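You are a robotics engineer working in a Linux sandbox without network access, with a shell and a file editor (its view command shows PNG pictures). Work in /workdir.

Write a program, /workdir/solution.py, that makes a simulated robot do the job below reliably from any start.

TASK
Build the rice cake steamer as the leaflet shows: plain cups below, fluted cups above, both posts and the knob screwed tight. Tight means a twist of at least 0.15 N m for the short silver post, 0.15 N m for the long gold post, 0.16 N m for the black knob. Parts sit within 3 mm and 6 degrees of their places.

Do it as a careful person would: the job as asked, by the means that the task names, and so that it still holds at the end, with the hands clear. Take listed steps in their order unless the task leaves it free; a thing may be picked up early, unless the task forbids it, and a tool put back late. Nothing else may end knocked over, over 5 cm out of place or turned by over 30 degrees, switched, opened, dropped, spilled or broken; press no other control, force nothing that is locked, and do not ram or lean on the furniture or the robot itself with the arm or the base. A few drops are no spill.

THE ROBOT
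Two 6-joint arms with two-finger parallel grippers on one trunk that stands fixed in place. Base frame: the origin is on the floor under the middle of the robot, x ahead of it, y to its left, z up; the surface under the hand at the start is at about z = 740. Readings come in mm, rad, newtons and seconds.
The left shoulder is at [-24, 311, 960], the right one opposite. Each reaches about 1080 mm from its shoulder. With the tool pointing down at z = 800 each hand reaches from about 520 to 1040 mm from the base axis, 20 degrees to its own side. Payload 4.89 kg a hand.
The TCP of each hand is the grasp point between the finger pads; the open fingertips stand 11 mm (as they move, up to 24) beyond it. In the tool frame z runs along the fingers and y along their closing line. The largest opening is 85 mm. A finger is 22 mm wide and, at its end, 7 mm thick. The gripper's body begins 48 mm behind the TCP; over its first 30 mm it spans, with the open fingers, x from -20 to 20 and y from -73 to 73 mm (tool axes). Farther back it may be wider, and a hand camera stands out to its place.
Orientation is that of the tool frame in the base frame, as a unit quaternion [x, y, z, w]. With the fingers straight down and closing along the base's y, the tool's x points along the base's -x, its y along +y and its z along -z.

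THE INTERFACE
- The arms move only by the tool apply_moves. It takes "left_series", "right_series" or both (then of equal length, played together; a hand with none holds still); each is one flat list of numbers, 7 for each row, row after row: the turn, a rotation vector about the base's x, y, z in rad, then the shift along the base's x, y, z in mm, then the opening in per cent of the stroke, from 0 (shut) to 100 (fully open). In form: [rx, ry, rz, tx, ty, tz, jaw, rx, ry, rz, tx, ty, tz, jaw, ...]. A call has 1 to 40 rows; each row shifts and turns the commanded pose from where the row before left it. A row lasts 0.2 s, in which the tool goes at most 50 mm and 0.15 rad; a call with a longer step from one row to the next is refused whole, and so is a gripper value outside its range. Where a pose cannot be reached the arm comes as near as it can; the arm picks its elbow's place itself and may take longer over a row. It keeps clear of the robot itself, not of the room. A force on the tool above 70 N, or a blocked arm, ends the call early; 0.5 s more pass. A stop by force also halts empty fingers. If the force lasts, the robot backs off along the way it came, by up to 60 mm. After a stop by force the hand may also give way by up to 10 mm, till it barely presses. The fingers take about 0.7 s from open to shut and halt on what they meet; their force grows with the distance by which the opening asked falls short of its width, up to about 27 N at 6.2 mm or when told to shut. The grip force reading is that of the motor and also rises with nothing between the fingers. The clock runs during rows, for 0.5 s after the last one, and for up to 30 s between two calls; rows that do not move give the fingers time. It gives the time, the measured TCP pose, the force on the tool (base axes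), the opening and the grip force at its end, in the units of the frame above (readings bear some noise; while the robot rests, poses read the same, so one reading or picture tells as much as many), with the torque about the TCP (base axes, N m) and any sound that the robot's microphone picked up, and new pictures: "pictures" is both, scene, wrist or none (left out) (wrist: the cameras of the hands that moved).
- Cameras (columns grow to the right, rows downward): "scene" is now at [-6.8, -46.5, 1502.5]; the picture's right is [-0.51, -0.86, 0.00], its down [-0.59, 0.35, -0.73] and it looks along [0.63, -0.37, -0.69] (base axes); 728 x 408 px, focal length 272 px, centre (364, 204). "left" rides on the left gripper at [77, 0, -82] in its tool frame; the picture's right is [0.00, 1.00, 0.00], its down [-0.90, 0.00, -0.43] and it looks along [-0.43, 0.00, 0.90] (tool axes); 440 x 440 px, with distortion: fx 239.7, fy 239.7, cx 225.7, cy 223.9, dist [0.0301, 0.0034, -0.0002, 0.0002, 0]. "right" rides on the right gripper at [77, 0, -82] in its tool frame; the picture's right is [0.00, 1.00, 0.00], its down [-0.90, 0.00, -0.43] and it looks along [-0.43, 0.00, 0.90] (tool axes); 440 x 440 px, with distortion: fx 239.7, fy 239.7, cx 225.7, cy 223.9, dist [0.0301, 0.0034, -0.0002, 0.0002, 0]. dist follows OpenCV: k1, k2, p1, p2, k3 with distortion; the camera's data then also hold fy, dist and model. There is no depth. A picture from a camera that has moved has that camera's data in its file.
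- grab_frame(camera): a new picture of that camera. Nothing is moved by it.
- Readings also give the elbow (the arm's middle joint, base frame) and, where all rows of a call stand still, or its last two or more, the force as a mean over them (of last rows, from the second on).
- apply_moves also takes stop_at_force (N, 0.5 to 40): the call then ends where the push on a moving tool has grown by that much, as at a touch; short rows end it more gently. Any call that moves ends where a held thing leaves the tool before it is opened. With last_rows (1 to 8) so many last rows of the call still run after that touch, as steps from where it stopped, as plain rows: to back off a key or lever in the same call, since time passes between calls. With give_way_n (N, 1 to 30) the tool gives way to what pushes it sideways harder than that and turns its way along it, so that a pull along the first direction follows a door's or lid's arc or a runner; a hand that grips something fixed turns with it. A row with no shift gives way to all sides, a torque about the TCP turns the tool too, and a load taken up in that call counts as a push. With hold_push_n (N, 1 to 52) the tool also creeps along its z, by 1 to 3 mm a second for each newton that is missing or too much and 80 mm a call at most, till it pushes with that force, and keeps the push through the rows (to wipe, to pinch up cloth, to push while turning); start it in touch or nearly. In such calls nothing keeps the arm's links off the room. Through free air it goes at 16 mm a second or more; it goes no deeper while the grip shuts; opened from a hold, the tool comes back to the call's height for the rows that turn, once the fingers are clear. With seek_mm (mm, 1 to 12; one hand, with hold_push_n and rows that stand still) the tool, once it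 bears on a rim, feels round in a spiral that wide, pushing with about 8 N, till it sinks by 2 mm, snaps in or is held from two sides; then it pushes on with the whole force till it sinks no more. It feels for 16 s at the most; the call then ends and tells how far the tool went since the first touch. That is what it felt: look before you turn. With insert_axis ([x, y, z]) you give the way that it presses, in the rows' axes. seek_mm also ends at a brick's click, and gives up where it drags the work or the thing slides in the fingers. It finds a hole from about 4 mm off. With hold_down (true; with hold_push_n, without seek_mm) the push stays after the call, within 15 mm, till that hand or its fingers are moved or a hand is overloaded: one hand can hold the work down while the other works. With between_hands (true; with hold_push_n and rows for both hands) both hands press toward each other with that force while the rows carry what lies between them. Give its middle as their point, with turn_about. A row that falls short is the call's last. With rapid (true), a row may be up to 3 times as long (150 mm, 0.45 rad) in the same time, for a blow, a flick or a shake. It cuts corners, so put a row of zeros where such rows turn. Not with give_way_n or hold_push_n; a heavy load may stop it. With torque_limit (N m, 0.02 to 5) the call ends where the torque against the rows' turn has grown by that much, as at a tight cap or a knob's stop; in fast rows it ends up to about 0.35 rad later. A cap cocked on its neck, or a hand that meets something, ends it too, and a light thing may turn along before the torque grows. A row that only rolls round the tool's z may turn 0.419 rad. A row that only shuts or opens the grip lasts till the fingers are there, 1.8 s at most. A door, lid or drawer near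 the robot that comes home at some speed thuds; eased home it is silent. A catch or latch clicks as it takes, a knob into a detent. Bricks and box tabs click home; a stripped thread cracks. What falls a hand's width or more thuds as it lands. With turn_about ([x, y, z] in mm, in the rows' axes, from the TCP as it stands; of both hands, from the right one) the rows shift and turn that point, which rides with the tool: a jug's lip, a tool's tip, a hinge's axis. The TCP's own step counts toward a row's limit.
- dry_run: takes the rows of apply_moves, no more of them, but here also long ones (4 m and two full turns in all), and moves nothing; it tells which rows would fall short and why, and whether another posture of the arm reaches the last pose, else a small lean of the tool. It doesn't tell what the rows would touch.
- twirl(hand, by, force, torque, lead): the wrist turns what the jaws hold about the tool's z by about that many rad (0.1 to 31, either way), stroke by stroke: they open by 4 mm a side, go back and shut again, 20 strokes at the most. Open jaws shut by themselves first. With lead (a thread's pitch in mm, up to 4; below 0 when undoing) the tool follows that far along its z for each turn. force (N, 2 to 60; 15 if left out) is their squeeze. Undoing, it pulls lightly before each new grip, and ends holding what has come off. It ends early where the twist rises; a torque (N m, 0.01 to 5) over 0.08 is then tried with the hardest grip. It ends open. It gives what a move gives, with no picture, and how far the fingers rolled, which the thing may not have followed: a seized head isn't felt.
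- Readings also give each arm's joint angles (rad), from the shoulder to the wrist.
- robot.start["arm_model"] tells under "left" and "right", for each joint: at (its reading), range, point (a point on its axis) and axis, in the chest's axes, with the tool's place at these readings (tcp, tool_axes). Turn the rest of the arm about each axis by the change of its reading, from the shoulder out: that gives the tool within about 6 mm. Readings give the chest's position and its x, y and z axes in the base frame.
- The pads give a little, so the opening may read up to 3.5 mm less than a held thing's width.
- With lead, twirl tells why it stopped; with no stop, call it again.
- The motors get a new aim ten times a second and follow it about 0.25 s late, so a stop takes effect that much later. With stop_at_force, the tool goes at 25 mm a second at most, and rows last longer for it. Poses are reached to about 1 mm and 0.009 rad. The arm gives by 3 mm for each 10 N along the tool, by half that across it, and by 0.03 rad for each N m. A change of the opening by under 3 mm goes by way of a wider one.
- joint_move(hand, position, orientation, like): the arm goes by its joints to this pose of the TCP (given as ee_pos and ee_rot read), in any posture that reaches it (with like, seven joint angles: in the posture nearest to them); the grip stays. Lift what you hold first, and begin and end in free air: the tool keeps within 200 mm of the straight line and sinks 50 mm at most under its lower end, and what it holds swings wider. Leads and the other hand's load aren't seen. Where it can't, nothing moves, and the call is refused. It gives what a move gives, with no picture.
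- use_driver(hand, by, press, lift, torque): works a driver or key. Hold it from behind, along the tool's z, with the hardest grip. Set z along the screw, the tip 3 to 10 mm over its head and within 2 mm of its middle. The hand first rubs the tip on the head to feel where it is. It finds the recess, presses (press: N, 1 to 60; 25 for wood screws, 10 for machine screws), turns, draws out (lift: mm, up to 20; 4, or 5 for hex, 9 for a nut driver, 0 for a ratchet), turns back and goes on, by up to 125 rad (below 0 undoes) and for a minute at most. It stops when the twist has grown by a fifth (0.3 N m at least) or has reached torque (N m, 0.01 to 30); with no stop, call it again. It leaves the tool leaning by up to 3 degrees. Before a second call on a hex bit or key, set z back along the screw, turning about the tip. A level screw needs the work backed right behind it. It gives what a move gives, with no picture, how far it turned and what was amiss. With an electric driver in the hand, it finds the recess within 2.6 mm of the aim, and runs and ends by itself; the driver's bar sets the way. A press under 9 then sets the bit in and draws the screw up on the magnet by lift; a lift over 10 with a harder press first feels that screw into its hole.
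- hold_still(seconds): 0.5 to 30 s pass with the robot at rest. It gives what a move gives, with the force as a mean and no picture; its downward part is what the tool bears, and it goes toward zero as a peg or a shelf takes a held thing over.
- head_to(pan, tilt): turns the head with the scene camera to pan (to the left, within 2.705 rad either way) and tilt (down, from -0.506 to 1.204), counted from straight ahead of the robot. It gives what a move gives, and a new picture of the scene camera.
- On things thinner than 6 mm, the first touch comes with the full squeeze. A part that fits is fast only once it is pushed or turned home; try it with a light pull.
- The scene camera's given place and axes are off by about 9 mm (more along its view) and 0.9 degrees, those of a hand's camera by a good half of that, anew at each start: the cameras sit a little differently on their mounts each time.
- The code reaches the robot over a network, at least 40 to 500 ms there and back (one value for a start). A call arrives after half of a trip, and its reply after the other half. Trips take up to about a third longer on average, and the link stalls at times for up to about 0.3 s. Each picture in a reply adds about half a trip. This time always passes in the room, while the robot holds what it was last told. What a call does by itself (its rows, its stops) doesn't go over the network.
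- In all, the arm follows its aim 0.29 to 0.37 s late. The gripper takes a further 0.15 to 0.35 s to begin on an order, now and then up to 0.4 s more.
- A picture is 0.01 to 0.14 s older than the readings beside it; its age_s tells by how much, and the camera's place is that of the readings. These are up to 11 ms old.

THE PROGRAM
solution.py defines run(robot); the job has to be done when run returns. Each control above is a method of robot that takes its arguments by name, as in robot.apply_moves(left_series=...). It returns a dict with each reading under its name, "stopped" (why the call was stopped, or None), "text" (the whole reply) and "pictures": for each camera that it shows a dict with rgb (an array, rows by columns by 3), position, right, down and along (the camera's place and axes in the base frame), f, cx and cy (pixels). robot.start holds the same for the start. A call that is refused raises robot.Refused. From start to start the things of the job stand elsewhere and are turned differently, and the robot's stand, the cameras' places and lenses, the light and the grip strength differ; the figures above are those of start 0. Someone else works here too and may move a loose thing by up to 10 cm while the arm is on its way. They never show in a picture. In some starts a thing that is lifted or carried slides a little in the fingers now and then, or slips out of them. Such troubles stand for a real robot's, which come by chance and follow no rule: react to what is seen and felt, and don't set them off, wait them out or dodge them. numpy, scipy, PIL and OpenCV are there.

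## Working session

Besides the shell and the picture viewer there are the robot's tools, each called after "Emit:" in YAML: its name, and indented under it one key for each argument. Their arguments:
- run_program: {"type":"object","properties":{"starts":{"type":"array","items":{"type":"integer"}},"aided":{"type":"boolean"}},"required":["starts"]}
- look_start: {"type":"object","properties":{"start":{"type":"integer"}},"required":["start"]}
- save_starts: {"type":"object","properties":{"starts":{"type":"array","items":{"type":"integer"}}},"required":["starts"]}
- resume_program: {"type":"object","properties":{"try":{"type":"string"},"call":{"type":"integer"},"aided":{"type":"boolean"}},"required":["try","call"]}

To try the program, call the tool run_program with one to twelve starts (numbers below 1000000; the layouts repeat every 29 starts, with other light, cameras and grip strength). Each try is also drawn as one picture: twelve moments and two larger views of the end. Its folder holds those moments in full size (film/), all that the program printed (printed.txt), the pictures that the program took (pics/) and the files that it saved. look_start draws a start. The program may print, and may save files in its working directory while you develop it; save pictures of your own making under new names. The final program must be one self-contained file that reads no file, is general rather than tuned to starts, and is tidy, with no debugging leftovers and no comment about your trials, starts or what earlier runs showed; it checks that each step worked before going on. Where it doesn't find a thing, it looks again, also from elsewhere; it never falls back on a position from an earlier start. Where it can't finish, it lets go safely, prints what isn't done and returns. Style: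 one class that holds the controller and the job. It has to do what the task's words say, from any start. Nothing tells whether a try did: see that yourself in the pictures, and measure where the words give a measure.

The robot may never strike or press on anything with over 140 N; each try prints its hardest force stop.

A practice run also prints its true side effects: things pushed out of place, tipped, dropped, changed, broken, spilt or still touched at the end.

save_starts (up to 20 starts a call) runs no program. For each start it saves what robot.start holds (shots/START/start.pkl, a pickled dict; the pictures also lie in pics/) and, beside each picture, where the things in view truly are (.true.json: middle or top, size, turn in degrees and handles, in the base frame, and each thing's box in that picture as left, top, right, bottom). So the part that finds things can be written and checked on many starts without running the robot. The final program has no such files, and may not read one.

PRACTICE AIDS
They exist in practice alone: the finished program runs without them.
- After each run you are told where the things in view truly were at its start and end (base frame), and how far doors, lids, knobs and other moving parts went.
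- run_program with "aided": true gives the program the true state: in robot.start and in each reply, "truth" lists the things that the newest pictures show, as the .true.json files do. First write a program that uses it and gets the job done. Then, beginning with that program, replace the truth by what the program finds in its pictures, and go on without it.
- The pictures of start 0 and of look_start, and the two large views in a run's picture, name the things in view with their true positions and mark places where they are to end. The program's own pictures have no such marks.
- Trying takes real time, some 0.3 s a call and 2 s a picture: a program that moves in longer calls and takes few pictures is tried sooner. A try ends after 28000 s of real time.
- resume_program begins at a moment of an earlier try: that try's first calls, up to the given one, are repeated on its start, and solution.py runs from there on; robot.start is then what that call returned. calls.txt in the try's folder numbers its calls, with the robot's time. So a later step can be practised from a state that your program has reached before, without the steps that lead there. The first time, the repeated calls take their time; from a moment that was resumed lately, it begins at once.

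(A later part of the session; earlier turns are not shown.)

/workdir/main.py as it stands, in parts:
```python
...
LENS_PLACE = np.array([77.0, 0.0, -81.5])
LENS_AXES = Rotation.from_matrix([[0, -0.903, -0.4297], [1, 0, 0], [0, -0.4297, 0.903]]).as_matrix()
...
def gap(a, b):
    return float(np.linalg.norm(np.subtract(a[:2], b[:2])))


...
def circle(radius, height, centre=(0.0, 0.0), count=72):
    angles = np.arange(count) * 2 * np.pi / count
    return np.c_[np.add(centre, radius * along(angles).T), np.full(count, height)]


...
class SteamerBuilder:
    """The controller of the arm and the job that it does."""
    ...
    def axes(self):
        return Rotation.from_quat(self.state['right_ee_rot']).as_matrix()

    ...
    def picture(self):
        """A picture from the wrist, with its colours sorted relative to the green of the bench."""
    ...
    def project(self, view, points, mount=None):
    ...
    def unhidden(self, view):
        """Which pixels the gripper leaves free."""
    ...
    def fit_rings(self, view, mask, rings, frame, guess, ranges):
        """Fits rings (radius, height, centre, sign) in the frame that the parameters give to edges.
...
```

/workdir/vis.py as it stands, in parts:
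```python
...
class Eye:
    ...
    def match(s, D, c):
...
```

Emit:
run_program:
  starts: [0,3]
  aided: true

```text
start 0: the program ran to its end; ended at 705 s after 386 calls; force stops 0; side effects: none; picture: runs/015_start0/film.png
truly, at the start (base frame, mm): steamer water pan middle [783.0, -477.0, 770.0], turned -135.0 degrees; red spacer middle [653.0, -255.0, 752.0], turned 28.0 degrees; five-hole plate middle [933.0, -346.0, 748.0], turned -135.0 degrees; plain silver cup middle [589.0, -329.0, 753.0], turned -47.0 degrees; plain silver cup middle [375.0, -615.0, 753.0], turned 169.0 degrees; plain silver cup middle [483.0, -476.0, 753.0], turned -177.0 degrees; plain silver cup middle [608.0, -462.0, 753.0], turned 49.0 degrees; plain silver cup middle [421.0, -534.0, 753.0], turned 162.0 degrees; five-hole plate middle [892.0, -121.0, 748.0], turned 150.0 degrees; fluted gold cup middle [660.0, -398.0, 753.0], turned 41.0 degrees; fluted gold cup middle [545.0, -410.0, 753.0], turned 20.0 degrees; fluted gold cup middle [526.0, -544.0, 753.0], turned -140.0 degrees; fluted gold cup middle [432.0, -697.0, 753.0], turned 86.0 degrees; fluted gold cup middle [619.0, -809.0, 753.0], turned -21.0 degrees; cone drip cover middle [640.0, -623.0, 759.0], turned 128.0 degrees; short silver post middle [791.0, -247.0, 771.0], turned -24.0 degrees
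truly, at the end (base frame, mm): steamer water pan middle [779.0, -472.0, 770.0], turned -128.0 degrees; red spacer middle [779.0, -472.0, 760.0], turned 39.0 degrees; five-hole plate middle [779.0, -472.0, 780.0], turned -141.0 degrees; plain silver cup middle [776.0, -420.0, 775.0], turned -102.0 degrees; plain silver cup middle [729.0, -459.0, 773.0], turned -165.0 degrees; five-hole plate middle [779.0, -472.0, 830.0], turned 144.0 degrees; fluted gold cup middle [828.0, -455.0, 825.0], turned 91.0 degrees; fluted gold cup middle [778.0, -420.0, 825.0], turned -38.0 degrees; fluted gold cup middle [729.0, -456.0, 825.0], turned -126.0 degrees; cone drip cover middle [780.0, -471.0, 879.0], turned 127.0 degrees; short silver post middle [779.0, -472.0, 819.0], turned -33.0 degrees; long gold post middle [779.0, -472.0, 874.0], turned -70.0 degrees; black knob middle [793.0, -213.0, 752.0], turned -78.0 degrees; leaflet middle [928.0, -623.0, 873.0], turned -135.0 degrees; carrying handle middle [1110.0, -177.0, 778.0], turned -135.0 degrees; wiper middle [1038.0, 0.0, 751.0]
Traceback (most recent call last):
  File "solution.py", line 813, in run
    try: d.build()
         ~~~~~~~^^
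  File "solution.py", line 760, in build
    self.screw_on('knob', 157)
    ~~~~~~~~~~~~~^^^^^^^^^^^^^
  File "solution.py", line 706, in screw_on
    self.fetch(name)
    ~~~~~~~~~~^^^^^^
  File "solution.py", line 635, in fetch
    raise RuntimeError('pick failed')
RuntimeError: pick failed

start 3: the program ran to its end; ended at 417 s after 189 calls; force stops 0; side effects: none; picture: runs/015_start3/film.png
truly, at the start (base frame, mm): steamer water pan middle [772.0, -481.0, 770.0], turned -144.0 degrees; red spacer middle [694.0, -376.0, 752.0], turned 13.0 degrees; five-hole plate middle [933.0, -346.0, 748.0], turned -135.0 degrees; plain silver cup middle [571.0, -365.0, 753.0], turned 121.0 degrees; plain silver cup middle [720.0, -326.0, 753.0], turned -130.0 degrees; plain silver cup middle [469.0, -467.0, 753.0], turned 24.0 degrees; plain silver cup middle [367.0, -490.0, 753.0], turned 110.0 degrees; plain silver cup middle [346.0, -600.0, 753.0], turned 75.0 degrees; five-hole plate middle [866.0, -129.0, 748.0], turned 59.0 degrees; fluted gold cup middle [676.0, -268.0, 753.0], turned 19.0 degrees; fluted gold cup middle [609.0, -437.0, 753.0], turned 153.0 degrees; fluted gold cup middle [434.0, -714.0, 753.0], turned 12.0 degrees; fluted gold cup middle [480.0, -576.0, 753.0], turned -140.0 degrees; fluted gold cup middle [530.0, -749.0, 753.0], turned -58.0 degrees; cone drip cover middle [626.0, -633.0, 759.0], turned 135.0 degrees; short silver post middle [750.0, -218.0, 771.0], turned -72.0 degrees
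truly, at the end (base frame, mm): steamer water pan middle [775.0, -481.0, 770.0], turned -139.0 degrees; red spacer middle [775.0, -482.0, 760.0], turned 77.0 degrees; five-hole plate middle [933.0, -346.0, 748.0], turned -135.0 degrees; plain silver cup middle [782.0, -430.0, 779.0], turned 96.0 degrees; plain silver cup middle [826.0, -472.0, 775.0], turned -89.0 degrees; plain silver cup middle [728.0, -458.0, 775.0], turned 18.0 degrees; plain silver cup middle [738.0, -519.0, 775.0], turned 151.0 degrees; five-hole plate middle [775.0, -481.0, 780.0], turned 64.0 degrees; fluted gold cup middle [676.0, -268.0, 753.0], turned 19.0 degrees; fluted gold cup middle [609.0, -437.0, 753.0], turned 153.0 degrees; fluted gold cup middle [434.0, -714.0, 753.0], turned 12.0 degrees; fluted gold cup middle [480.0, -576.0, 753.0], turned -140.0 degrees; fluted gold cup middle [530.0, -749.0, 753.0], turned -58.0 degrees; cone drip cover middle [626.0, -633.0, 759.0], turned 135.0 degrees; short silver post middle [775.0, -481.0, 819.0], turned -79.0 degrees; long gold post middle [534.0, -427.0, 776.0], turned -151.0 degrees
Traceback (most recent call last):
  File "solution.py", line 813, in run
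    try: d.build()
         ~~~~~~~^^
  File "solution.py", line 755, in build
    self.fill('plain cup')
    ~~~~~~~~~^^^^^^^^^^^^^
  File "solution.py", line 740, in fill
    self.fetch(name)
    ~~~~~~~~~~^^^^^^
  File "solution.py", line 635, in fetch
    raise RuntimeError('pick failed')
RuntimeError: pick failed
```

```bash
cd /workdir; cat > show.py <<'E'
import sys,re,numpy as np
for d in sys.argv[1:]:
    print('==',d); out=[]
    for l in open(d+'/log.txt'):
        l=l.strip()
        if l.startswith('#'):
            if 'stopped' in l and 'force on the tool changed' not in l and 'torque grew' not in l or 'sound' in l or 'heard' in l: out.append(l[:40]+l[l.index('q7'):][:200])
            continue
        m=re.match(r'(\d+) +inhand (\S+) (.*) err \[(.*)\] tilt (\S+) pitch (\S+)',l)
        if m:
            e=np.array(m[4].split(),float)
            if np.abs(e).max()>1.5 or abs(float(m[5])-abs(float(m[6])))>2.5: out.append(l)
            continue
        if ' measure ' in l:
            m=re.match(r'.*\] \[(.*)\] \[(.*)\]',l)
            if m and np.abs(np.array(m[1].split(),float)-np.array(m[2].split(','),float)[:2]).max()<1.1: continue
        if ' chart ' in l: continue
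        out.append(l[:120])
    print(' | '.join(out))
E
python3 show.py runs/015_start0 runs/015_start3; tail -n 8 runs/015_start3/log.txt | cut -c1-250;  tail -n 3 runs/015_start0/log.txt | cut -c1-250
```

```text
== runs/015_start0
23 calib True 740.42 [ -0.2   4.9 -11.6] [ 4.3  9.2 -3.2] | 27 at [ 1.1 -1.3 -0.1] [ 0.3 -0.3 -0. ] | 33 pan [ 782.9 -477.7] 0.90 | 37 lowered 38.10 | 38 push {} 35.50 | 39 push {'seek_mm': 3} -0.10 | 46 at [ 0.8 -0.2 -0. ] [ 0.2 -0.1 -0. ] | 52 pan [ 781.3 -474.8] 1.00 | 56 lowered 14.00 | 57 push {} 13.90 | 58 push {'seek_mm': 3} -0.00 | 65 at [-0.3 -2.8 -0.6] [-0.1 -0.7 -0.2] | 71 pan [ 783.3 -475. ] 1.00 | 75 lowered -0.10 | 77 stroke 2.56 3.31 None | 81 stroke 7.81 2.40 None | 85 stroke 13.05 1.80 None | 89 stroke 18.28 -0.90 None | 93 stroke 23.52 -1.59 None | 97 stroke 25.16 -2.10 stopped in row 11 (right hand): the torque grew by the amount asked; the commanded pose is now the | 101 twist -0.61 0.14 22.10 820.80 | 102 twist -0.66 0.12 21.60 820.50 | 103 twist -0.71 0.10 21.60 820.10 | 104 twist -0.76 0.11 21.60 819.80 | 105 twist -0.81 0.06 21.60 819.60 | 106 twist -0.86 0.10 21.60 819.30 | 107 twist -0.91 0.07 21.60 819.00 | 108 twist -0.95 0.11 21.60 818.80 | 109 twist -1.00 0.20 21.60 818.90 | 110 twist -1.05 0.23 21.60 818.70 | 116 at [0.4 0.2 0.7] [0.1 0.  0.2] | 122 pan [ 786.6 -475.7] 1.00 | 122 holes -7.70 | 126 cup -0.80 | 134 at [-0.5 -0.6 -0.1] [-0.1 -0.1 -0. ] | 140 pan [ 785.  -475.8] 0.89 | 140 holes 0.00 | 144 cup -0.30 | 152 at [ 0.5 -0.3 -1.2] [ 0.1 -0.1 -0.3] | 158 pan [ 784.8 -474.2] 0.81 | 158 holes 0.00 | 162 cup -1.30 | 170 at [ 0.8  0.8 -0.3] [ 0.2  0.2 -0.1] | 176 pan [ 784.8 -474.2] 0.81 | 176 holes 0.00 | 180 cup 0.00 | 188 at [-0.7  0.6  0.3] [-0.2  0.1  0.1] | 194 pan [ 784.1 -474.3] 1.00 | 194 holes 0.00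 | 198 cup -0.30 | 206 at [ 0.6 -0.8  0.4] [ 0.1 -0.2  0.1] | 212 pan [ 783.2 -473.2] 1.00 | 217 lowered -0.20 | 224 at [-0.5  0.3 -1.2] [-0.1  0.1 -0.3] | 230 pan [ 782.6 -473.3] 0.88 | 234 lowered -0.10 | 236 stroke 2.56 3.30 None | 240 stroke 7.80 3.40 None | 244 stroke 13.04 2.70 None | 248 stroke 18.27 1.91 None | 252 stroke 23.50 0.40 None | 256 stroke 25.20 0.30 stopped in row 11 (right hand): the torque grew by the amount asked; the commanded pose is now the | 260 twist -0.65 0.14 22.00 878.60 | 261 twist -0.70 0.17 22.00 878.60 | 262 twist -0.75 0.15 22.00 878.50 | 263 twist -0.80 0.20 22.00 878.50 | 264 twist -0.85 0.19 22.00 878.40 | 265 twist -0.90 0.13 22.00 878.20 | 266 twist -0.95 0.14 22.00 878.00 | 267 twist -1.00 0.14 22.00 877.90 | 268 twist -1.05 0.18 21.80 877.70 | 269 twist -1.10 0.19 21.80 877.60 | 275 at [ 0.5  0.6 -1.3] [ 0.1  0.2 -0.3] | 281 pan [ 779.5 -473.5] 0.92 | 281 holes -2.13 | 285 cup -0.10 | 293 at [-0.6  0.1  1.1] [-0.2  0.   0.3] | 299 pan [ 779.8 -473.5] 0.90 | 299 holes 0.00 | 303 cup -0.60 | 311 at [ 1.3  0.7 -0.8] [ 0.3  0.2 -0.2] | 317 pan [ 779.5 -473.4] 0.89 | 317 holes 0.00 | 321 cup -0.31 | 329 at [ 0.  -0.2  0.3] [ 0.  -0.1  0.1] | 335 pan [ 779.8 -473. ] 0.90 | 335 holes 0.00 | 339 cup -0.40 | 347 at [ 0.6 -2.2  0.4] [ 0.1 -0.6  0.1] | 353 pan [ 779.6 -472.8] 0.89 | 353 holes 0.00 | 357 cup -1.20 | 365 at [ 0.8 -0.6  1.1] [ 0.2 -0.1  0.3] | 371 pan [ 779.8 -473.2] 0.93 | 375 lowered 27.80 | 376 push {} 19.50 | 377 push {'seek_mm': 3} 1.00 | 384 at [ 0.6  1.1 -0. ] [ 0.1  0.3 -0. ]
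== runs/015_start3
23 calib True 740.94 [ 0.1 -2.   4.2] [-4.4 -7.2  7.1] | 27 at [-0.1  0.3  0.3] [-0.   0.1  0.1] | 33 pan [ 772.8 -481.6] 0.71 | 37 lowered 53.00 | 38 push {} 52.90 | #39 t=95.3 thread_on<slide_on rows=3 {'hq7=0.284 ['the right tool went since the first touch: [0.0, 1.1, -52.9]', 'stopped in row 3 (right hand): it sank and bears again, or is held from two sides; the commanded pose is now the measured one | 39 push {'seek_mm': 3} -0.10 | 46 at [ 0.  -0.4  0.1] [ 0.  -0.1  0. ] | 52 pan [ 771.  -480.1] 0.95 | 57 lowered 14.00 | 58 push {} 14.00 | #59 t=135.5 thread_on<slide_on rows=3 {'q7=0.283 ['the right tool went since the first touch: [-0.6, -1.5, -14.1]', 'stopped in row 3 (right hand): it sank and bears again, or is held from two sides; the commanded pose is now the measured o | 59 push {'seek_mm': 3} -0.20 | 66 at [-0.1 -0.8  0.7] [-0.  -0.2  0.2] | 72 pan [ 772.  -481.1] 0.68 | 76 lowered 9.00 | 77 push {} 9.00 | #78 t=174.1 thread_on<screw_on rows=3 {'q7=0.288 ['the right tool went since the first touch: [-2.3, 1.9, -9.1]', 'stopped in row 3 (right hand): it sank and bears again, or is held from two sides; the commanded pose is now the measured one | 78 push {'seek_mm': 3} -0.10 | 80 stroke 2.56 3.40 None | 84 stroke 7.80 1.10 None | 88 stroke 13.04 0.60 None | 92 stroke 18.27 -0.30 None | 96 stroke 23.50 -0.70 None | 100 stroke 25.13 -2.40 stopped in row 11 (right hand): the torque grew by the amount asked; the commanded pose is now th | 104 twist -0.60 0.12 21.80 820.80 | 105 twist -0.65 0.12 21.80 820.50 | 106 twist -0.70 0.06 21.60 820.10 | 107 twist -0.76 0.04 21.60 819.70 | 108 twist -0.80 0.12 21.60 819.70 | 109 twist -0.85 0.13 21.60 819.50 | 110 twist -0.90 0.15 21.60 819.40 | 111 twist -0.95 0.22 21.60 819.30 | 112 twist -1.00 0.24 21.60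 819.20 | 113 twist -1.05 0.26 21.60 818.70 | 119 at [-0.7  0.6  0.1] [-0.2  0.2  0. ] | 125 pan [ 771.2 -481.2] 0.70 | 125 holes 5.09 | 129 cup 8.00 | 137 at [-1.8  0.4 -0.3] [-0.4  0.1 -0.1] | 143 pan [ 771.7 -481.4] 0.70 | 143 holes 0.00 | 147 cup 8.51 | 155 at [ 0.2 -0.5  0.6] [ 0.  -0.1  0.1] | 161 pan [ 771.9 -481.4] 0.72 | 161 holes 0.00 | 165 cup -0.10 | 171 measure plain cup [ 346. -600.] [ 344.9 -599.7] [346.0, -600.0, 753.0] | 173 at [ 1.6 -0.1 -1. ] [ 0.4 -0.  -0.3] | 179 pan [ 773.5 -482.9] 0.73 | 179 holes 0.00 | 183 cup -0.20 | 189 measure plain cup [ 298. -722.] None [367.0, -490.0, 753.0]
  #182 t=401.4 shift<settle rows=3  p=[737.4, -518.3, 830.8] F=[0.4, -0.7, 0.3] Tz=0.01 w=43.5 g=27.7 q7=-1.127 
  #183 t=406.0 shift<lower rows=18 {'stop_at_force': 3} p=[738.5, -517.9, 800.3] F=[0.8, -0.6, 0.2] Tz=-0.01 w=43.5 g=27.4 q7=-1.127 ["stopped in row 18 (right hand): the force on the tool changed by as much as was asked; the commanded pose now lies 
183 cup -0.20
184   inhand fill plain cup err [-0.5 -0.4  0.7] tilt 0 pitch 0.21
  #185 t=408.3 grip<let_go rows=1  p=[738.5, -517.9, 800.3] F=[-0.5, -0.3, -0.1] Tz=0.0 w=53.1 g=0.0 q7=-1.127 
  #186 t=409.9 shift<let_go rows=3  p=[737.9, -517.6, 824.4] F=[0.0, 0.4, 0.5] Tz=0.02 w=53.1 g=0.0 q7=-1.127 
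  #188 t=416.3 move<travel rows=23  p=[304.5, -722.8, 858.6] F=[0.0, 0.3, 0.1] Tz=-0.01 w=60.1 g=0.1 q7=-0.682 
189 measure plain cup [ 298. -722.] None [367.0, -490.0, 753.0]
  #384 t=703.3 shift<pick rows=6 {'stop_at_force': 5} p=[754.9, -294.7, 769.4] F=[-0.1, 0.2, -0.5] Tz=0.0 w=46.5 g=0.0 q7=0.536 
384 at [ 0.6  1.1 -0. ] [ 0.1  0.3 -0. ]
  #386 t=704.9 grip<pick rows=1  p=[754.8, -294.7, 769.4] F=[0.4, 0.2, -0.4] Tz=0.02 w=0.0 g=21.7 q7=0.536 
```

```bash
cd /workdir && cat > off.py <<'E'
import pickle,glob,copy,sys,numpy as np,cv2
import main as m
from main import *
np.set_printoptions(precision=2,suppress=True,linewidth=190)
TN = {'steamer water pan':'pan','red spacer':'spacer','five-hole plate':'plate','short silver post':'silver post','long gold post':'gold post','black knob':'knob','plain silver cup':'plain cup','fluted gold cup':'fluted cup','cone drip cover':'cover'}
def load(f):
    d=pickle.load(open(f,'rb'))
    r=Record(start=d['state'],grab_frame=lambda camera:{'pictures':{'right':d['shot']}})
    b=SteamerBuilder(r); vars(b).update(d['me']); b.note=lambda *a:None
    v=b.picture(); v.shot=d['shot']; v.truth=d['truth']; return b,v
def files(p): return sorted(glob.glob(p))
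E
python3 - <<'E'
from off import *
for f in files('runs/015_start3/v00[0-5]*'):
    b,v=load(f); s=v.shot; R=np.array([s['right'],s['down'],s['along']]).T
    print(f[-18:],v.axes.T@(s['position']-v.tcp),1000*Rotation.from_matrix((v.axes@LENS_AXES).T@R).as_rotvec())
np.set_printoptions(precision=6);print(s['position'],s['right'],b.state['right_ee_rot'],s['age_s'])
E
```

```text
/v0003_look_at.pkl [ 76.69  -0.8  -81.47] [-3.33  0.42 -1.33]
/v0005_look_at.pkl [ 77.11  -0.87 -81.46] [-1.17  0.8   0.32]
/v0007_look_at.pkl [ 76.75  -0.91 -81.32] [-1.42  0.34  0.18]
/v0009_look_at.pkl [ 77.27  -0.72 -81.61] [-2.5  -1.58  0.57]
/v0011_look_at.pkl [ 77.4   -0.67 -81.38] [-0.97 -0.28 -1.02]
/v0013_look_at.pkl [ 77.3   -0.66 -81.6 ] [-0.58  0.84 -0.82]
/v0015_look_at.pkl [ 77.48  -0.96 -81.39] [-1.9   1.02 -1.02]
/v0017_look_at.pkl [ 77.86   0.3  -81.55] [-0.86 -1.55 -0.17]
/v0019_look_at.pkl [ 77.6   -0.8  -81.95] [ 0.45  0.15 -0.65]
/v0021_look_at.pkl [ 76.48  -0.63 -81.33] [-2.38  0.38 -0.72]
/v0023_look_at.pkl [ 77.28  -0.1  -81.69] [-0.64  0.42  0.  ]
rt3/v0025_pick.pkl [ 76.07  -0.31 -81.17] [-2.25 -0.95 -1.15]
rt3/v0028_pick.pkl [ 75.96  -0.48 -81.52] [-0.22  1.92  0.4 ]
rt3/v0030_pick.pkl [ 76.06  -0.58 -81.52] [-0.22  1.96  0.42]
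033_find_stack.pkl [ 76.7   -1.11 -81.14] [-0.88  1.71 -0.12]
0035_hold_over.pkl [ 76.61  -0.68 -81.81] [-2.23  1.43  0.35]
0040_thread_on.pkl [ 76.38  -1.25 -81.49] [-2.03  1.45 -1.67]
rt3/v0044_pick.pkl [ 76.46  -1.13 -81.32] [-0.72  0.47 -2.07]
rt3/v0047_pick.pkl [ 76.52  -0.63 -81.48] [-0.78  0.23 -2.29]
rt3/v0049_pick.pkl [ 76.71  -0.51 -81.38] [-1.06  0.58 -2.23]
052_find_stack.pkl [ 76.81  -0.89 -81.69] [-1.64  1.32 -0.74]
0054_hold_over.pkl [ 76.41  -1.02 -81.79] [-1.03  0.2  -1.62]
[ 706.5 -442.5  927.9] [ 0.5293  0.8484 -0.0055] [0.276, 0.961, -0.002, -0.002] 0.118
```

```bash
cd /workdir && python3 - <<'E'
from off import *
for run in ('015_start3','015_start0','014_start0'):
    D=[]
    for f in files(f'runs/{run}/v0[01]*'):
        d=pickle.load(open(f,'rb')); s=d['shot']; st=d['state']
        D.append((np.array(st['right_ee_pos']),Rotation.from_quat(st['right_ee_rot']).as_matrix(),np.array(s['position']),Rotation.from_matrix(np.array([s['right'],s['down'],s['along']]).T).as_matrix()))
    def f(x):
        G=Rotation.from_rotvec(x[3:6]/1000).as_matrix(); M=Rotation.from_rotvec(x[9:]/1000).as_matrix()
        return np.array([np.r_[G@(t+A@(LENS_PLACE+x[6:9]))+x[:3]-p,1000*Rotation.from_matrix(R.T@G@A@LENS_AXES@M).as_rotvec()] for t,A,p,R in D])
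    r=least_squares(lambda x:f(x).ravel(),np.zeros(12)); print(r.x,f(r.x).std(0))
    print(f(r.x)[:8])
E
```

```text
[ 0.03 -1.34 -0.54 -0.15 -0.52  0.42 -0.11 -0.01 -0.15 -0.59  0.35 -0.51] [0.18 0.24 0.17 0.81 0.79 0.83]
[[ 0.1  -0.3  -0.03  2.25  0.27  0.48]
 [-0.15 -0.1  -0.06  0.06 -0.47 -1.27]
 [ 0.22 -0.12  0.26  0.32  0.3  -1.05]
 [ 0.12 -0.21 -0.07  1.37  2.01 -1.5 ]
 [-0.2  -0.08  0.05 -0.06  0.45  0.01]
 [-0.17 -0.12  0.08 -0.49 -0.41 -0.16]
 [-0.2   0.23  0.2   0.87 -0.74 -0.01]
 [-0.16  0.15  0.04  0.46  1.63 -0.94]]
[-0.57  1.45  1.04  1.07  0.83  0.24 -0.09  0.06  0.06 -0.81  0.07 -0.48] [0.17 0.19 0.26 0.76 0.84 0.81]
[[ 0.4  -0.08 -0.28  0.94 -0.48 -0.54]
 [ 0.09 -0.25 -0.08  1.01  0.28 -0.29]
 [ 0.53 -0.12 -0.86 -0.16 -0.73  0.15]
 [-0.1  -0.11 -0.27 -0.17  1.17  2.39]
 [ 0.11 -0.32  0.14  0.43 -0.19 -0.75]
 [-0.08 -0.44  0.   -0.78 -0.22 -1.09]
 [-0.13  0.03 -0.42 -0.56  0.94  1.24]
 [-0.02  0.13 -0.33  0.76  0.12 -0.77]]
[-0.2   1.81  0.74  1.18  0.43 -0.01 -0.15 -0.02 -0.05 -0.5   0.21 -1.05] [0.17 0.19 0.25 0.87 0.81 0.63]
[[-0.01 -0.16 -0.43 -0.42  0.9  -0.61]
 [-0.01 -0.19  0.08  1.14  0.2   0.69]
 [ 0.19 -0.04 -0.77 -1.82  0.1   1.52]
 [ 0.32 -0.14 -0.36  0.23  0.65 -1.06]
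 [-0.04 -0.24  0.09 -1.21 -0.36  0.45]
 [-0.19 -0.35  0.27  0.13 -1.27 -0.4 ]
 [-0.02  0.2  -0.34  0.04 -0.37  0.4 ]
 [-0.07  0.09 -0.26  0.12 -0.88 -0.51]]
```

```bash
cd /workdir && cat > ov.py <<'E'
from off import *
def draw(b,v,pts,scale=2,col=(0,255,255),im=None):
    if im is None: im=cv2.resize(v.rgb[...,::-1].astype(np.uint8),None,fx=scale,fy=scale,interpolation=cv2.INTER_CUBIC)
    for q in b.project(v,pts):
        x,y=np.round((q+.5)*scale-.5).astype(int)
        if 0<=x<im.shape[1] and 0<=y<im.shape[0]: im[y:y+2,x:x+2]=col
    return im
if __name__=='__main__':
  ims=[]
  for f in ['runs/015_start3/v0033*','runs/015_start3/v0125*','runs/015_start0/v0281*','runs/015_start0/v0371*']:
    b,v=load(files(f)[0]); mask=b.unhidden(v)
    xy,s=b.fit_rings(v,mask,[(*b.disc,(0,0),1)],lambda v:(np.append(v,b.table),np.eye(3)),b.axis,[8,8])
    x3,s3=b.fit_rings(v,mask,[(*b.disc,(0,0),1)],lambda v:(v,np.eye(3)),[*xy,b.table],[2,2,4])
    print(xy,s,x3,s3,[t['centre'] for t in v.truth if 'pan' in t['name']])
    im=draw(b,v,circle(b.disc[0],b.table+b.disc[1],xy)); draw(b,v,np.array([[*xy,b.table+z] for z in (b.rod_top,b.rod_top-10,b.rod_top-20)]),im=im,col=(0,0,255))
    ims.append(im[:600,100:800])
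  cv2.imwrite('/tmp/m.png',np.vstack([np.hstack(ims[:2]),np.hstack(ims[2:])]))
E
python3 ov.py
```

```text
[ 772.83 -481.57] 0.7090909090909091 [ 771.73 -480.19  742.83] 1.0 [[772.0, -481.0, 770.0]]
[ 771.24 -481.24] 0.7037037037037037 [ 770.18 -479.92  742.79] 1.0 [[771.0, -480.0, 770.0]]
[ 779.51 -473.48] 0.9206349206349206 [ 779.43 -473.39  740.96] 0.9523809523809523 [[780.0, -473.0, 770.0]]
[ 779.75 -473.14] 0.45901639344262296 [ 779.81 -473.23  741.72] 0.47540983606557374 [[780.0, -473.0, 770.0]]
```

View /tmp/m.png

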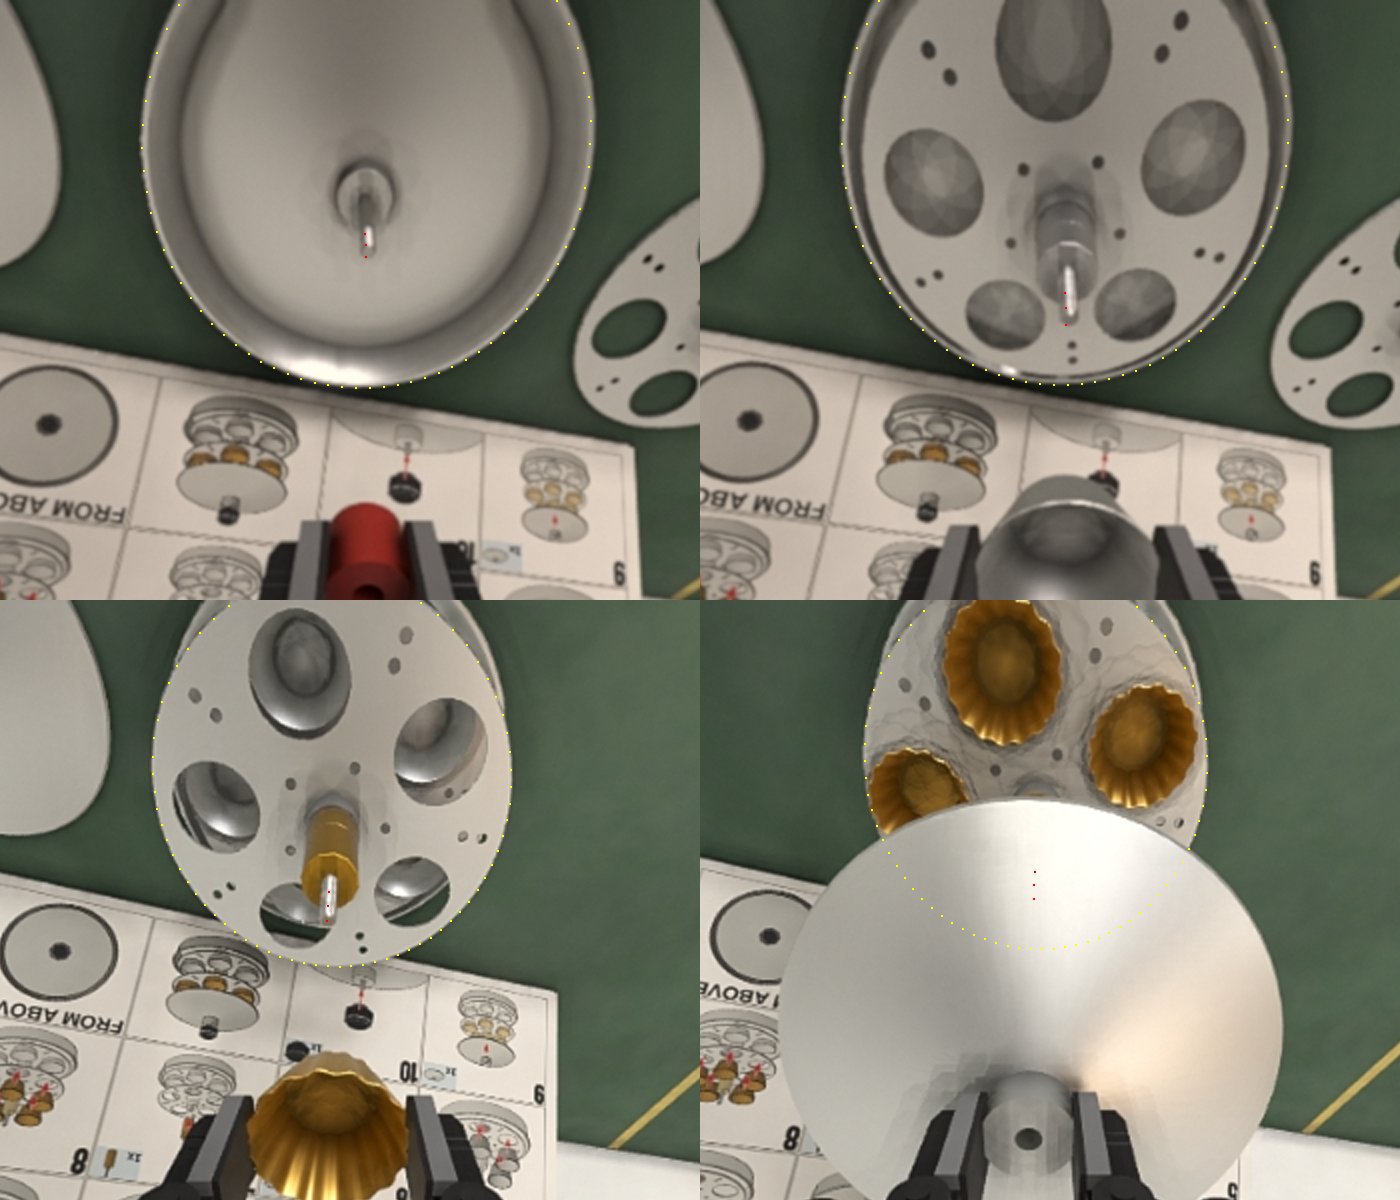

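```bash
cd /workdir && cat > hist.py <<'E'
from off import *
run,name=sys.argv[1],sys.argv[2]; lo=int(sys.argv[3]) if len(sys.argv)>3 else 0; hi=int(sys.argv[4]) if len(sys.argv)>4 else 9999
last=None
for f in files(run+'/v*.pkl'):
    n=int(f.split('/')[-1][1:5])
    if not lo<=n<=hi: continue
    d=pickle.load(open(f,'rb')); ax=d['me']['axis']
    T=[(*map(int,t['centre']),t['tilt'],int(t['yaw'])) for t in d['truth'] if TN.get(t['name'])==name and (len(sys.argv)>5 or ax is not None and gap(t['centre'],ax)<80 and t['centre'][2]<930)]
    if T!=last and T: print(f.split('/')[-1][1:-4],T)
    last=T
E
python3 hist.py runs/015_start0 'plain cup' 120 300 | grep -v hold_over; python3 hist.py runs/015_start0 'fluted cup' 280 400 | grep  fill; python3 hist.py runs/015_start3 'plain cup' | grep fill; grep -E '^  #(9[7-9]|10[0-3]|11[01]|126|144|162|180|198|256|37[5-8]) ' runs/015_start0/log.txt | cut -c1-200
```

```text
0122_find_stack [(810, -490, 910, 20, 49)]
0127_fill [(834, -459, 775, 0, 99)]
0140_find_stack [(812, -491, 910, 20, -47), (834, -459, 775, 0, 99)]
0145_fill [(784, -422, 775, 1, -104), (834, -457, 775, 0, 99)]
0158_find_stack [(784, -422, 775, 1, -104), (807, -491, 909, 20, -175), (834, -457, 775, 0, 99)]
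0163_fill [(783, -422, 775, 1, -104), (735, -459, 774, 0, -162), (834, -457, 775, 0, 99)]
0176_find_stack [(783, -422, 775, 1, -104), (735, -459, 774, 0, -162), (834, -457, 775, 0, 99), (809, -490, 910, 20, 164)]
0181_fill [(783, -423, 775, 1, -104), (734, -460, 774, 0, -162), (833, -458, 775, 0, 99), (754, -517, 775, 0, -110)]
0194_find_stack [(783, -423, 775, 1, -104), (811, -491, 913, 20, 170), (734, -460, 774, 0, -162), (833, -458, 775, 0, 99), (754, -517, 775, 0, -110)]
0199_fill [(783, -422, 775, 1, -104), (815, -516, 775, 0, 147), (734, -459, 774, 0, -162), (833, -457, 775, 0, 99), (754, -517, 775, 0, -110)]
0202_fill [(782, -422, 775, 1, -104), (815, -515, 775, 0, 147), (734, -459, 774, 0, -163), (833, -457, 775, 0, 99), (754, -517, 775, 0, -110)]
0204_pick [(782, -422, 775, 1, -104), (734, -459, 774, 0, -163), (833, -457, 775, 0, 99), (754, -517, 775, 0, -110)]
0212_find_stack [(782, -422, 775, 1, -104), (815, -515, 775, 0, 147), (734, -459, 774, 0, -163), (833, -457, 775, 0, 99), (754, -517, 775, 0, -110)]
0218_thread_on [(782, -422, 775, 1, -104), (814, -515, 775, 0, 147), (733, -459, 774, 0, -163), (832, -456, 775, 0, 99), (753, -516, 775, 0, -110)]
0222_pick [(782, -422, 775, 1, -104), (733, -459, 774, 0, -163), (832, -456, 775, 0, 99), (753, -516, 775, 0, -110)]
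0230_find_stack [(782, -422, 775, 1, -104), (814, -515, 775, 0, 147), (733, -459, 774, 0, -163), (832, -456, 775, 0, 99), (753, -516, 775, 0, -110)]
0235_thread_on [(781, -422, 775, 1, -104), (732, -459, 774, 0, -163), (831, -457, 775, 0, 99), (752, -516, 775, 0, -110)]
0273_pick [(778, -422, 775, 1, -103), (813, -514, 775, 0, 148), (730, -460, 773, 0, -164), (829, -455, 775, 0, 101), (751, -517, 775, 0, -109)]
0276_pick [(778, -422, 775, 1, -103), (730, -460, 773, 0, -164), (829, -455, 775, 0, 101), (751, -517, 775, 0, -109)]
0281_find_stack [(778, -422, 775, 1, -103), (813, -514, 775, 0, 148), (730, -460, 773, 0, -164), (829, -455, 775, 0, 101), (751, -517, 775, 0, -109)]
0291_pick [(778, -422, 775, 1, -103), (730, -460, 773, 0, -164), (829, -455, 775, 0, 101), (751, -517, 775, 0, -109)]
0299_find_stack [(778, -422, 775, 1, -103), (813, -514, 775, 0, 148), (730, -460, 773, 0, -164), (829, -455, 775, 0, 101), (751, -517, 775, 0, -109)]
0286_fill [(829, -458, 825, 0, 90)]
0304_fill [(829, -458, 825, 0, 90), (780, -421, 825, 1, -39)]
0322_fill [(829, -458, 825, 0, 91), (780, -421, 825, 1, -39), (730, -457, 825, 0, -127)]
0340_fill [(829, -458, 825, 0, 91), (780, -421, 825, 1, -39), (730, -457, 825, 0, -127), (749, -515, 825, 0, 63)]
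0358_fill [(829, -457, 825, 0, 91), (780, -421, 825, 1, -39), (730, -456, 825, 0, -127), (810, -515, 824, 0, 62), (749, -515, 825, 0, 63)]
0130_fill [(824, -473, 784, 1, -90)]
0133_fill [(822, -472, 775, 2, -90)]
0148_fill [(781, -430, 784, 1, 96), (822, -472, 775, 2, -90)]
0151_fill [(779, -429, 779, 17, 96), (822, -472, 775, 2, -90)]
0166_fill [(781, -431, 779, 17, 96), (824, -474, 775, 2, -89), (726, -459, 775, 0, 18)]
0184_fill [(782, -430, 779, 17, 96), (826, -472, 775, 2, -89), (728, -458, 775, 0, 18), (738, -519, 775, 0, 151)]
  #97 t=220.5 roll<screw_on rows=27 {'hold_push_n': 6, 'torque_limit': 0.1} p=[786.1, -475.8, 817.6] F=[1.0, 0.1, -0.1] Tz=-0.06 w=21.6 g=26.8 q7=-0.738 ['stopped in row 11 (right hand): the torque gr
  #98 t=221.8 grip<screw_on rows=1  p=[786.1, -475.9, 817.6] F=[0.7, -0.5, -1.0] Tz=0.01 w=31.3 g=0.1 q7=-0.744 
  #99 t=223.1 roll<screw_on rows=3  p=[786.7, -475.4, 820.8] F=[-0.2, 0.2, 0.4] Tz=0.0 w=31.3 g=0.0 q7=0.305 
  #100 t=224.4 grip<screw_on rows=1  p=[786.7, -475.5, 820.9] F=[0.1, -1.0, 0.9] Tz=-0.01 w=22.1 g=26.8 q7=0.305 
  #101 t=225.3 roll<screw_on rows=1 {'hold_push_n': 9, 'hold_down': True} p=[786.9, -475.5, 820.8] F=[-1.9, 0.3, 8.9] Tz=0.14 w=22.1 g=26.7 q7=0.347 
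  #102 t=226.2 roll<screw_on rows=1 {'hold_push_n': 9, 'hold_down': True} p=[787.1, -475.7, 820.5] F=[-0.8, -0.4, 6.6] Tz=0.12 w=21.6 g=26.6 q7=0.403 
  #103 t=227.1 roll<screw_on rows=1 {'hold_push_n': 9, 'hold_down': True} p=[786.9, -475.9, 820.1] F=[1.2, -1.3, 7.7] Tz=0.1 w=21.6 g=26.2 q7=0.452 
  #110 t=233.4 roll<screw_on rows=1 {'hold_push_n': 9, 'hold_down': True} p=[787.0, -476.0, 818.7] F=[-0.7, -1.0, 9.7] Tz=0.23 w=21.6 g=26.7 q7=0.794 
  #111 t=234.6 grip<let_go rows=1  p=[786.0, -475.3, 813.5] F=[-0.8, -0.3, 0.5] Tz=0.01 w=30.6 g=0.0 q7=0.805 
  #126 t=260.1 shift<lower rows=18 {'stop_at_force': 3} p=[834.6, -458.7, 801.0] F=[-0.3, 0.7, 0.8] Tz=0.01 w=43.8 g=26.6 q7=-0.555 ["stopped in row 18 (right hand): the force on the tool changed by a
  #144 t=288.3 shift<lower rows=18 {'stop_at_force': 3} p=[783.6, -422.2, 800.9] F=[0.2, -0.1, 1.9] Tz=-0.01 w=43.2 g=26.7 q7=1.363 ["stopped in row 18 (right hand): the force on the tool changed by a
  #162 t=315.7 shift<lower rows=18 {'stop_at_force': 3} p=[735.6, -459.7, 798.6] F=[-0.4, -0.6, 0.3] Tz=-0.01 w=44.4 g=26.9 q7=0.031 ["stopped in row 18 (right hand): the force on the tool changed by 
  #180 t=345.8 shift<lower rows=18 {'stop_at_force': 3} p=[754.9, -516.8, 800.6] F=[0.1, 1.2, 0.3] Tz=0.0 w=43.0 g=26.3 q7=-1.288 ["stopped in row 18 (right hand): the force on the tool changed by as 
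  #198 t=375.5 shift<lower rows=18 {'stop_at_force': 3} p=[815.1, -515.2, 801.0] F=[0.8, -1.7, 1.0] Tz=0.0 w=43.8 g=26.2 q7=0.623 
  #256 t=491.9 roll<screw_on rows=27 {'hold_push_n': 6, 'torque_limit': 0.1} p=[779.6, -473.2, 877.5] F=[0.0, -0.7, 0.6] Tz=-0.14 w=21.7 g=26.6 q7=-0.7 ['stopped in row 11 (right hand): the torque gre
  #375 t=672.9 shift<lower rows=19 {'stop_at_force': 3} p=[780.2, -474.0, 937.3] F=[1.0, 0.3, -1.1] Tz=-0.01 w=23.9 g=26.8 q7=0.286 ["stopped in row 5 (right hand): the force on the tool changed by as
  #376 t=674.2 thread_on<slide_on rows=3 {'hold_push_n': 7} p=[780.0, -474.2, 929.0] F=[-0.1, -0.1, -0.5] Tz=0.01 w=23.9 g=26.5 q7=0.286 
  #377 t=692.6 thread_on<slide_on rows=3 {'hold_push_n': 7, 'seek_mm': 3} p=[780.6, -471.5, 910.5] F=[-4.0, -1.0, 7.4] Tz=-0.01 w=23.9 g=26.4 q7=0.29 ['the right tool went since the first touch: [0.9,
```

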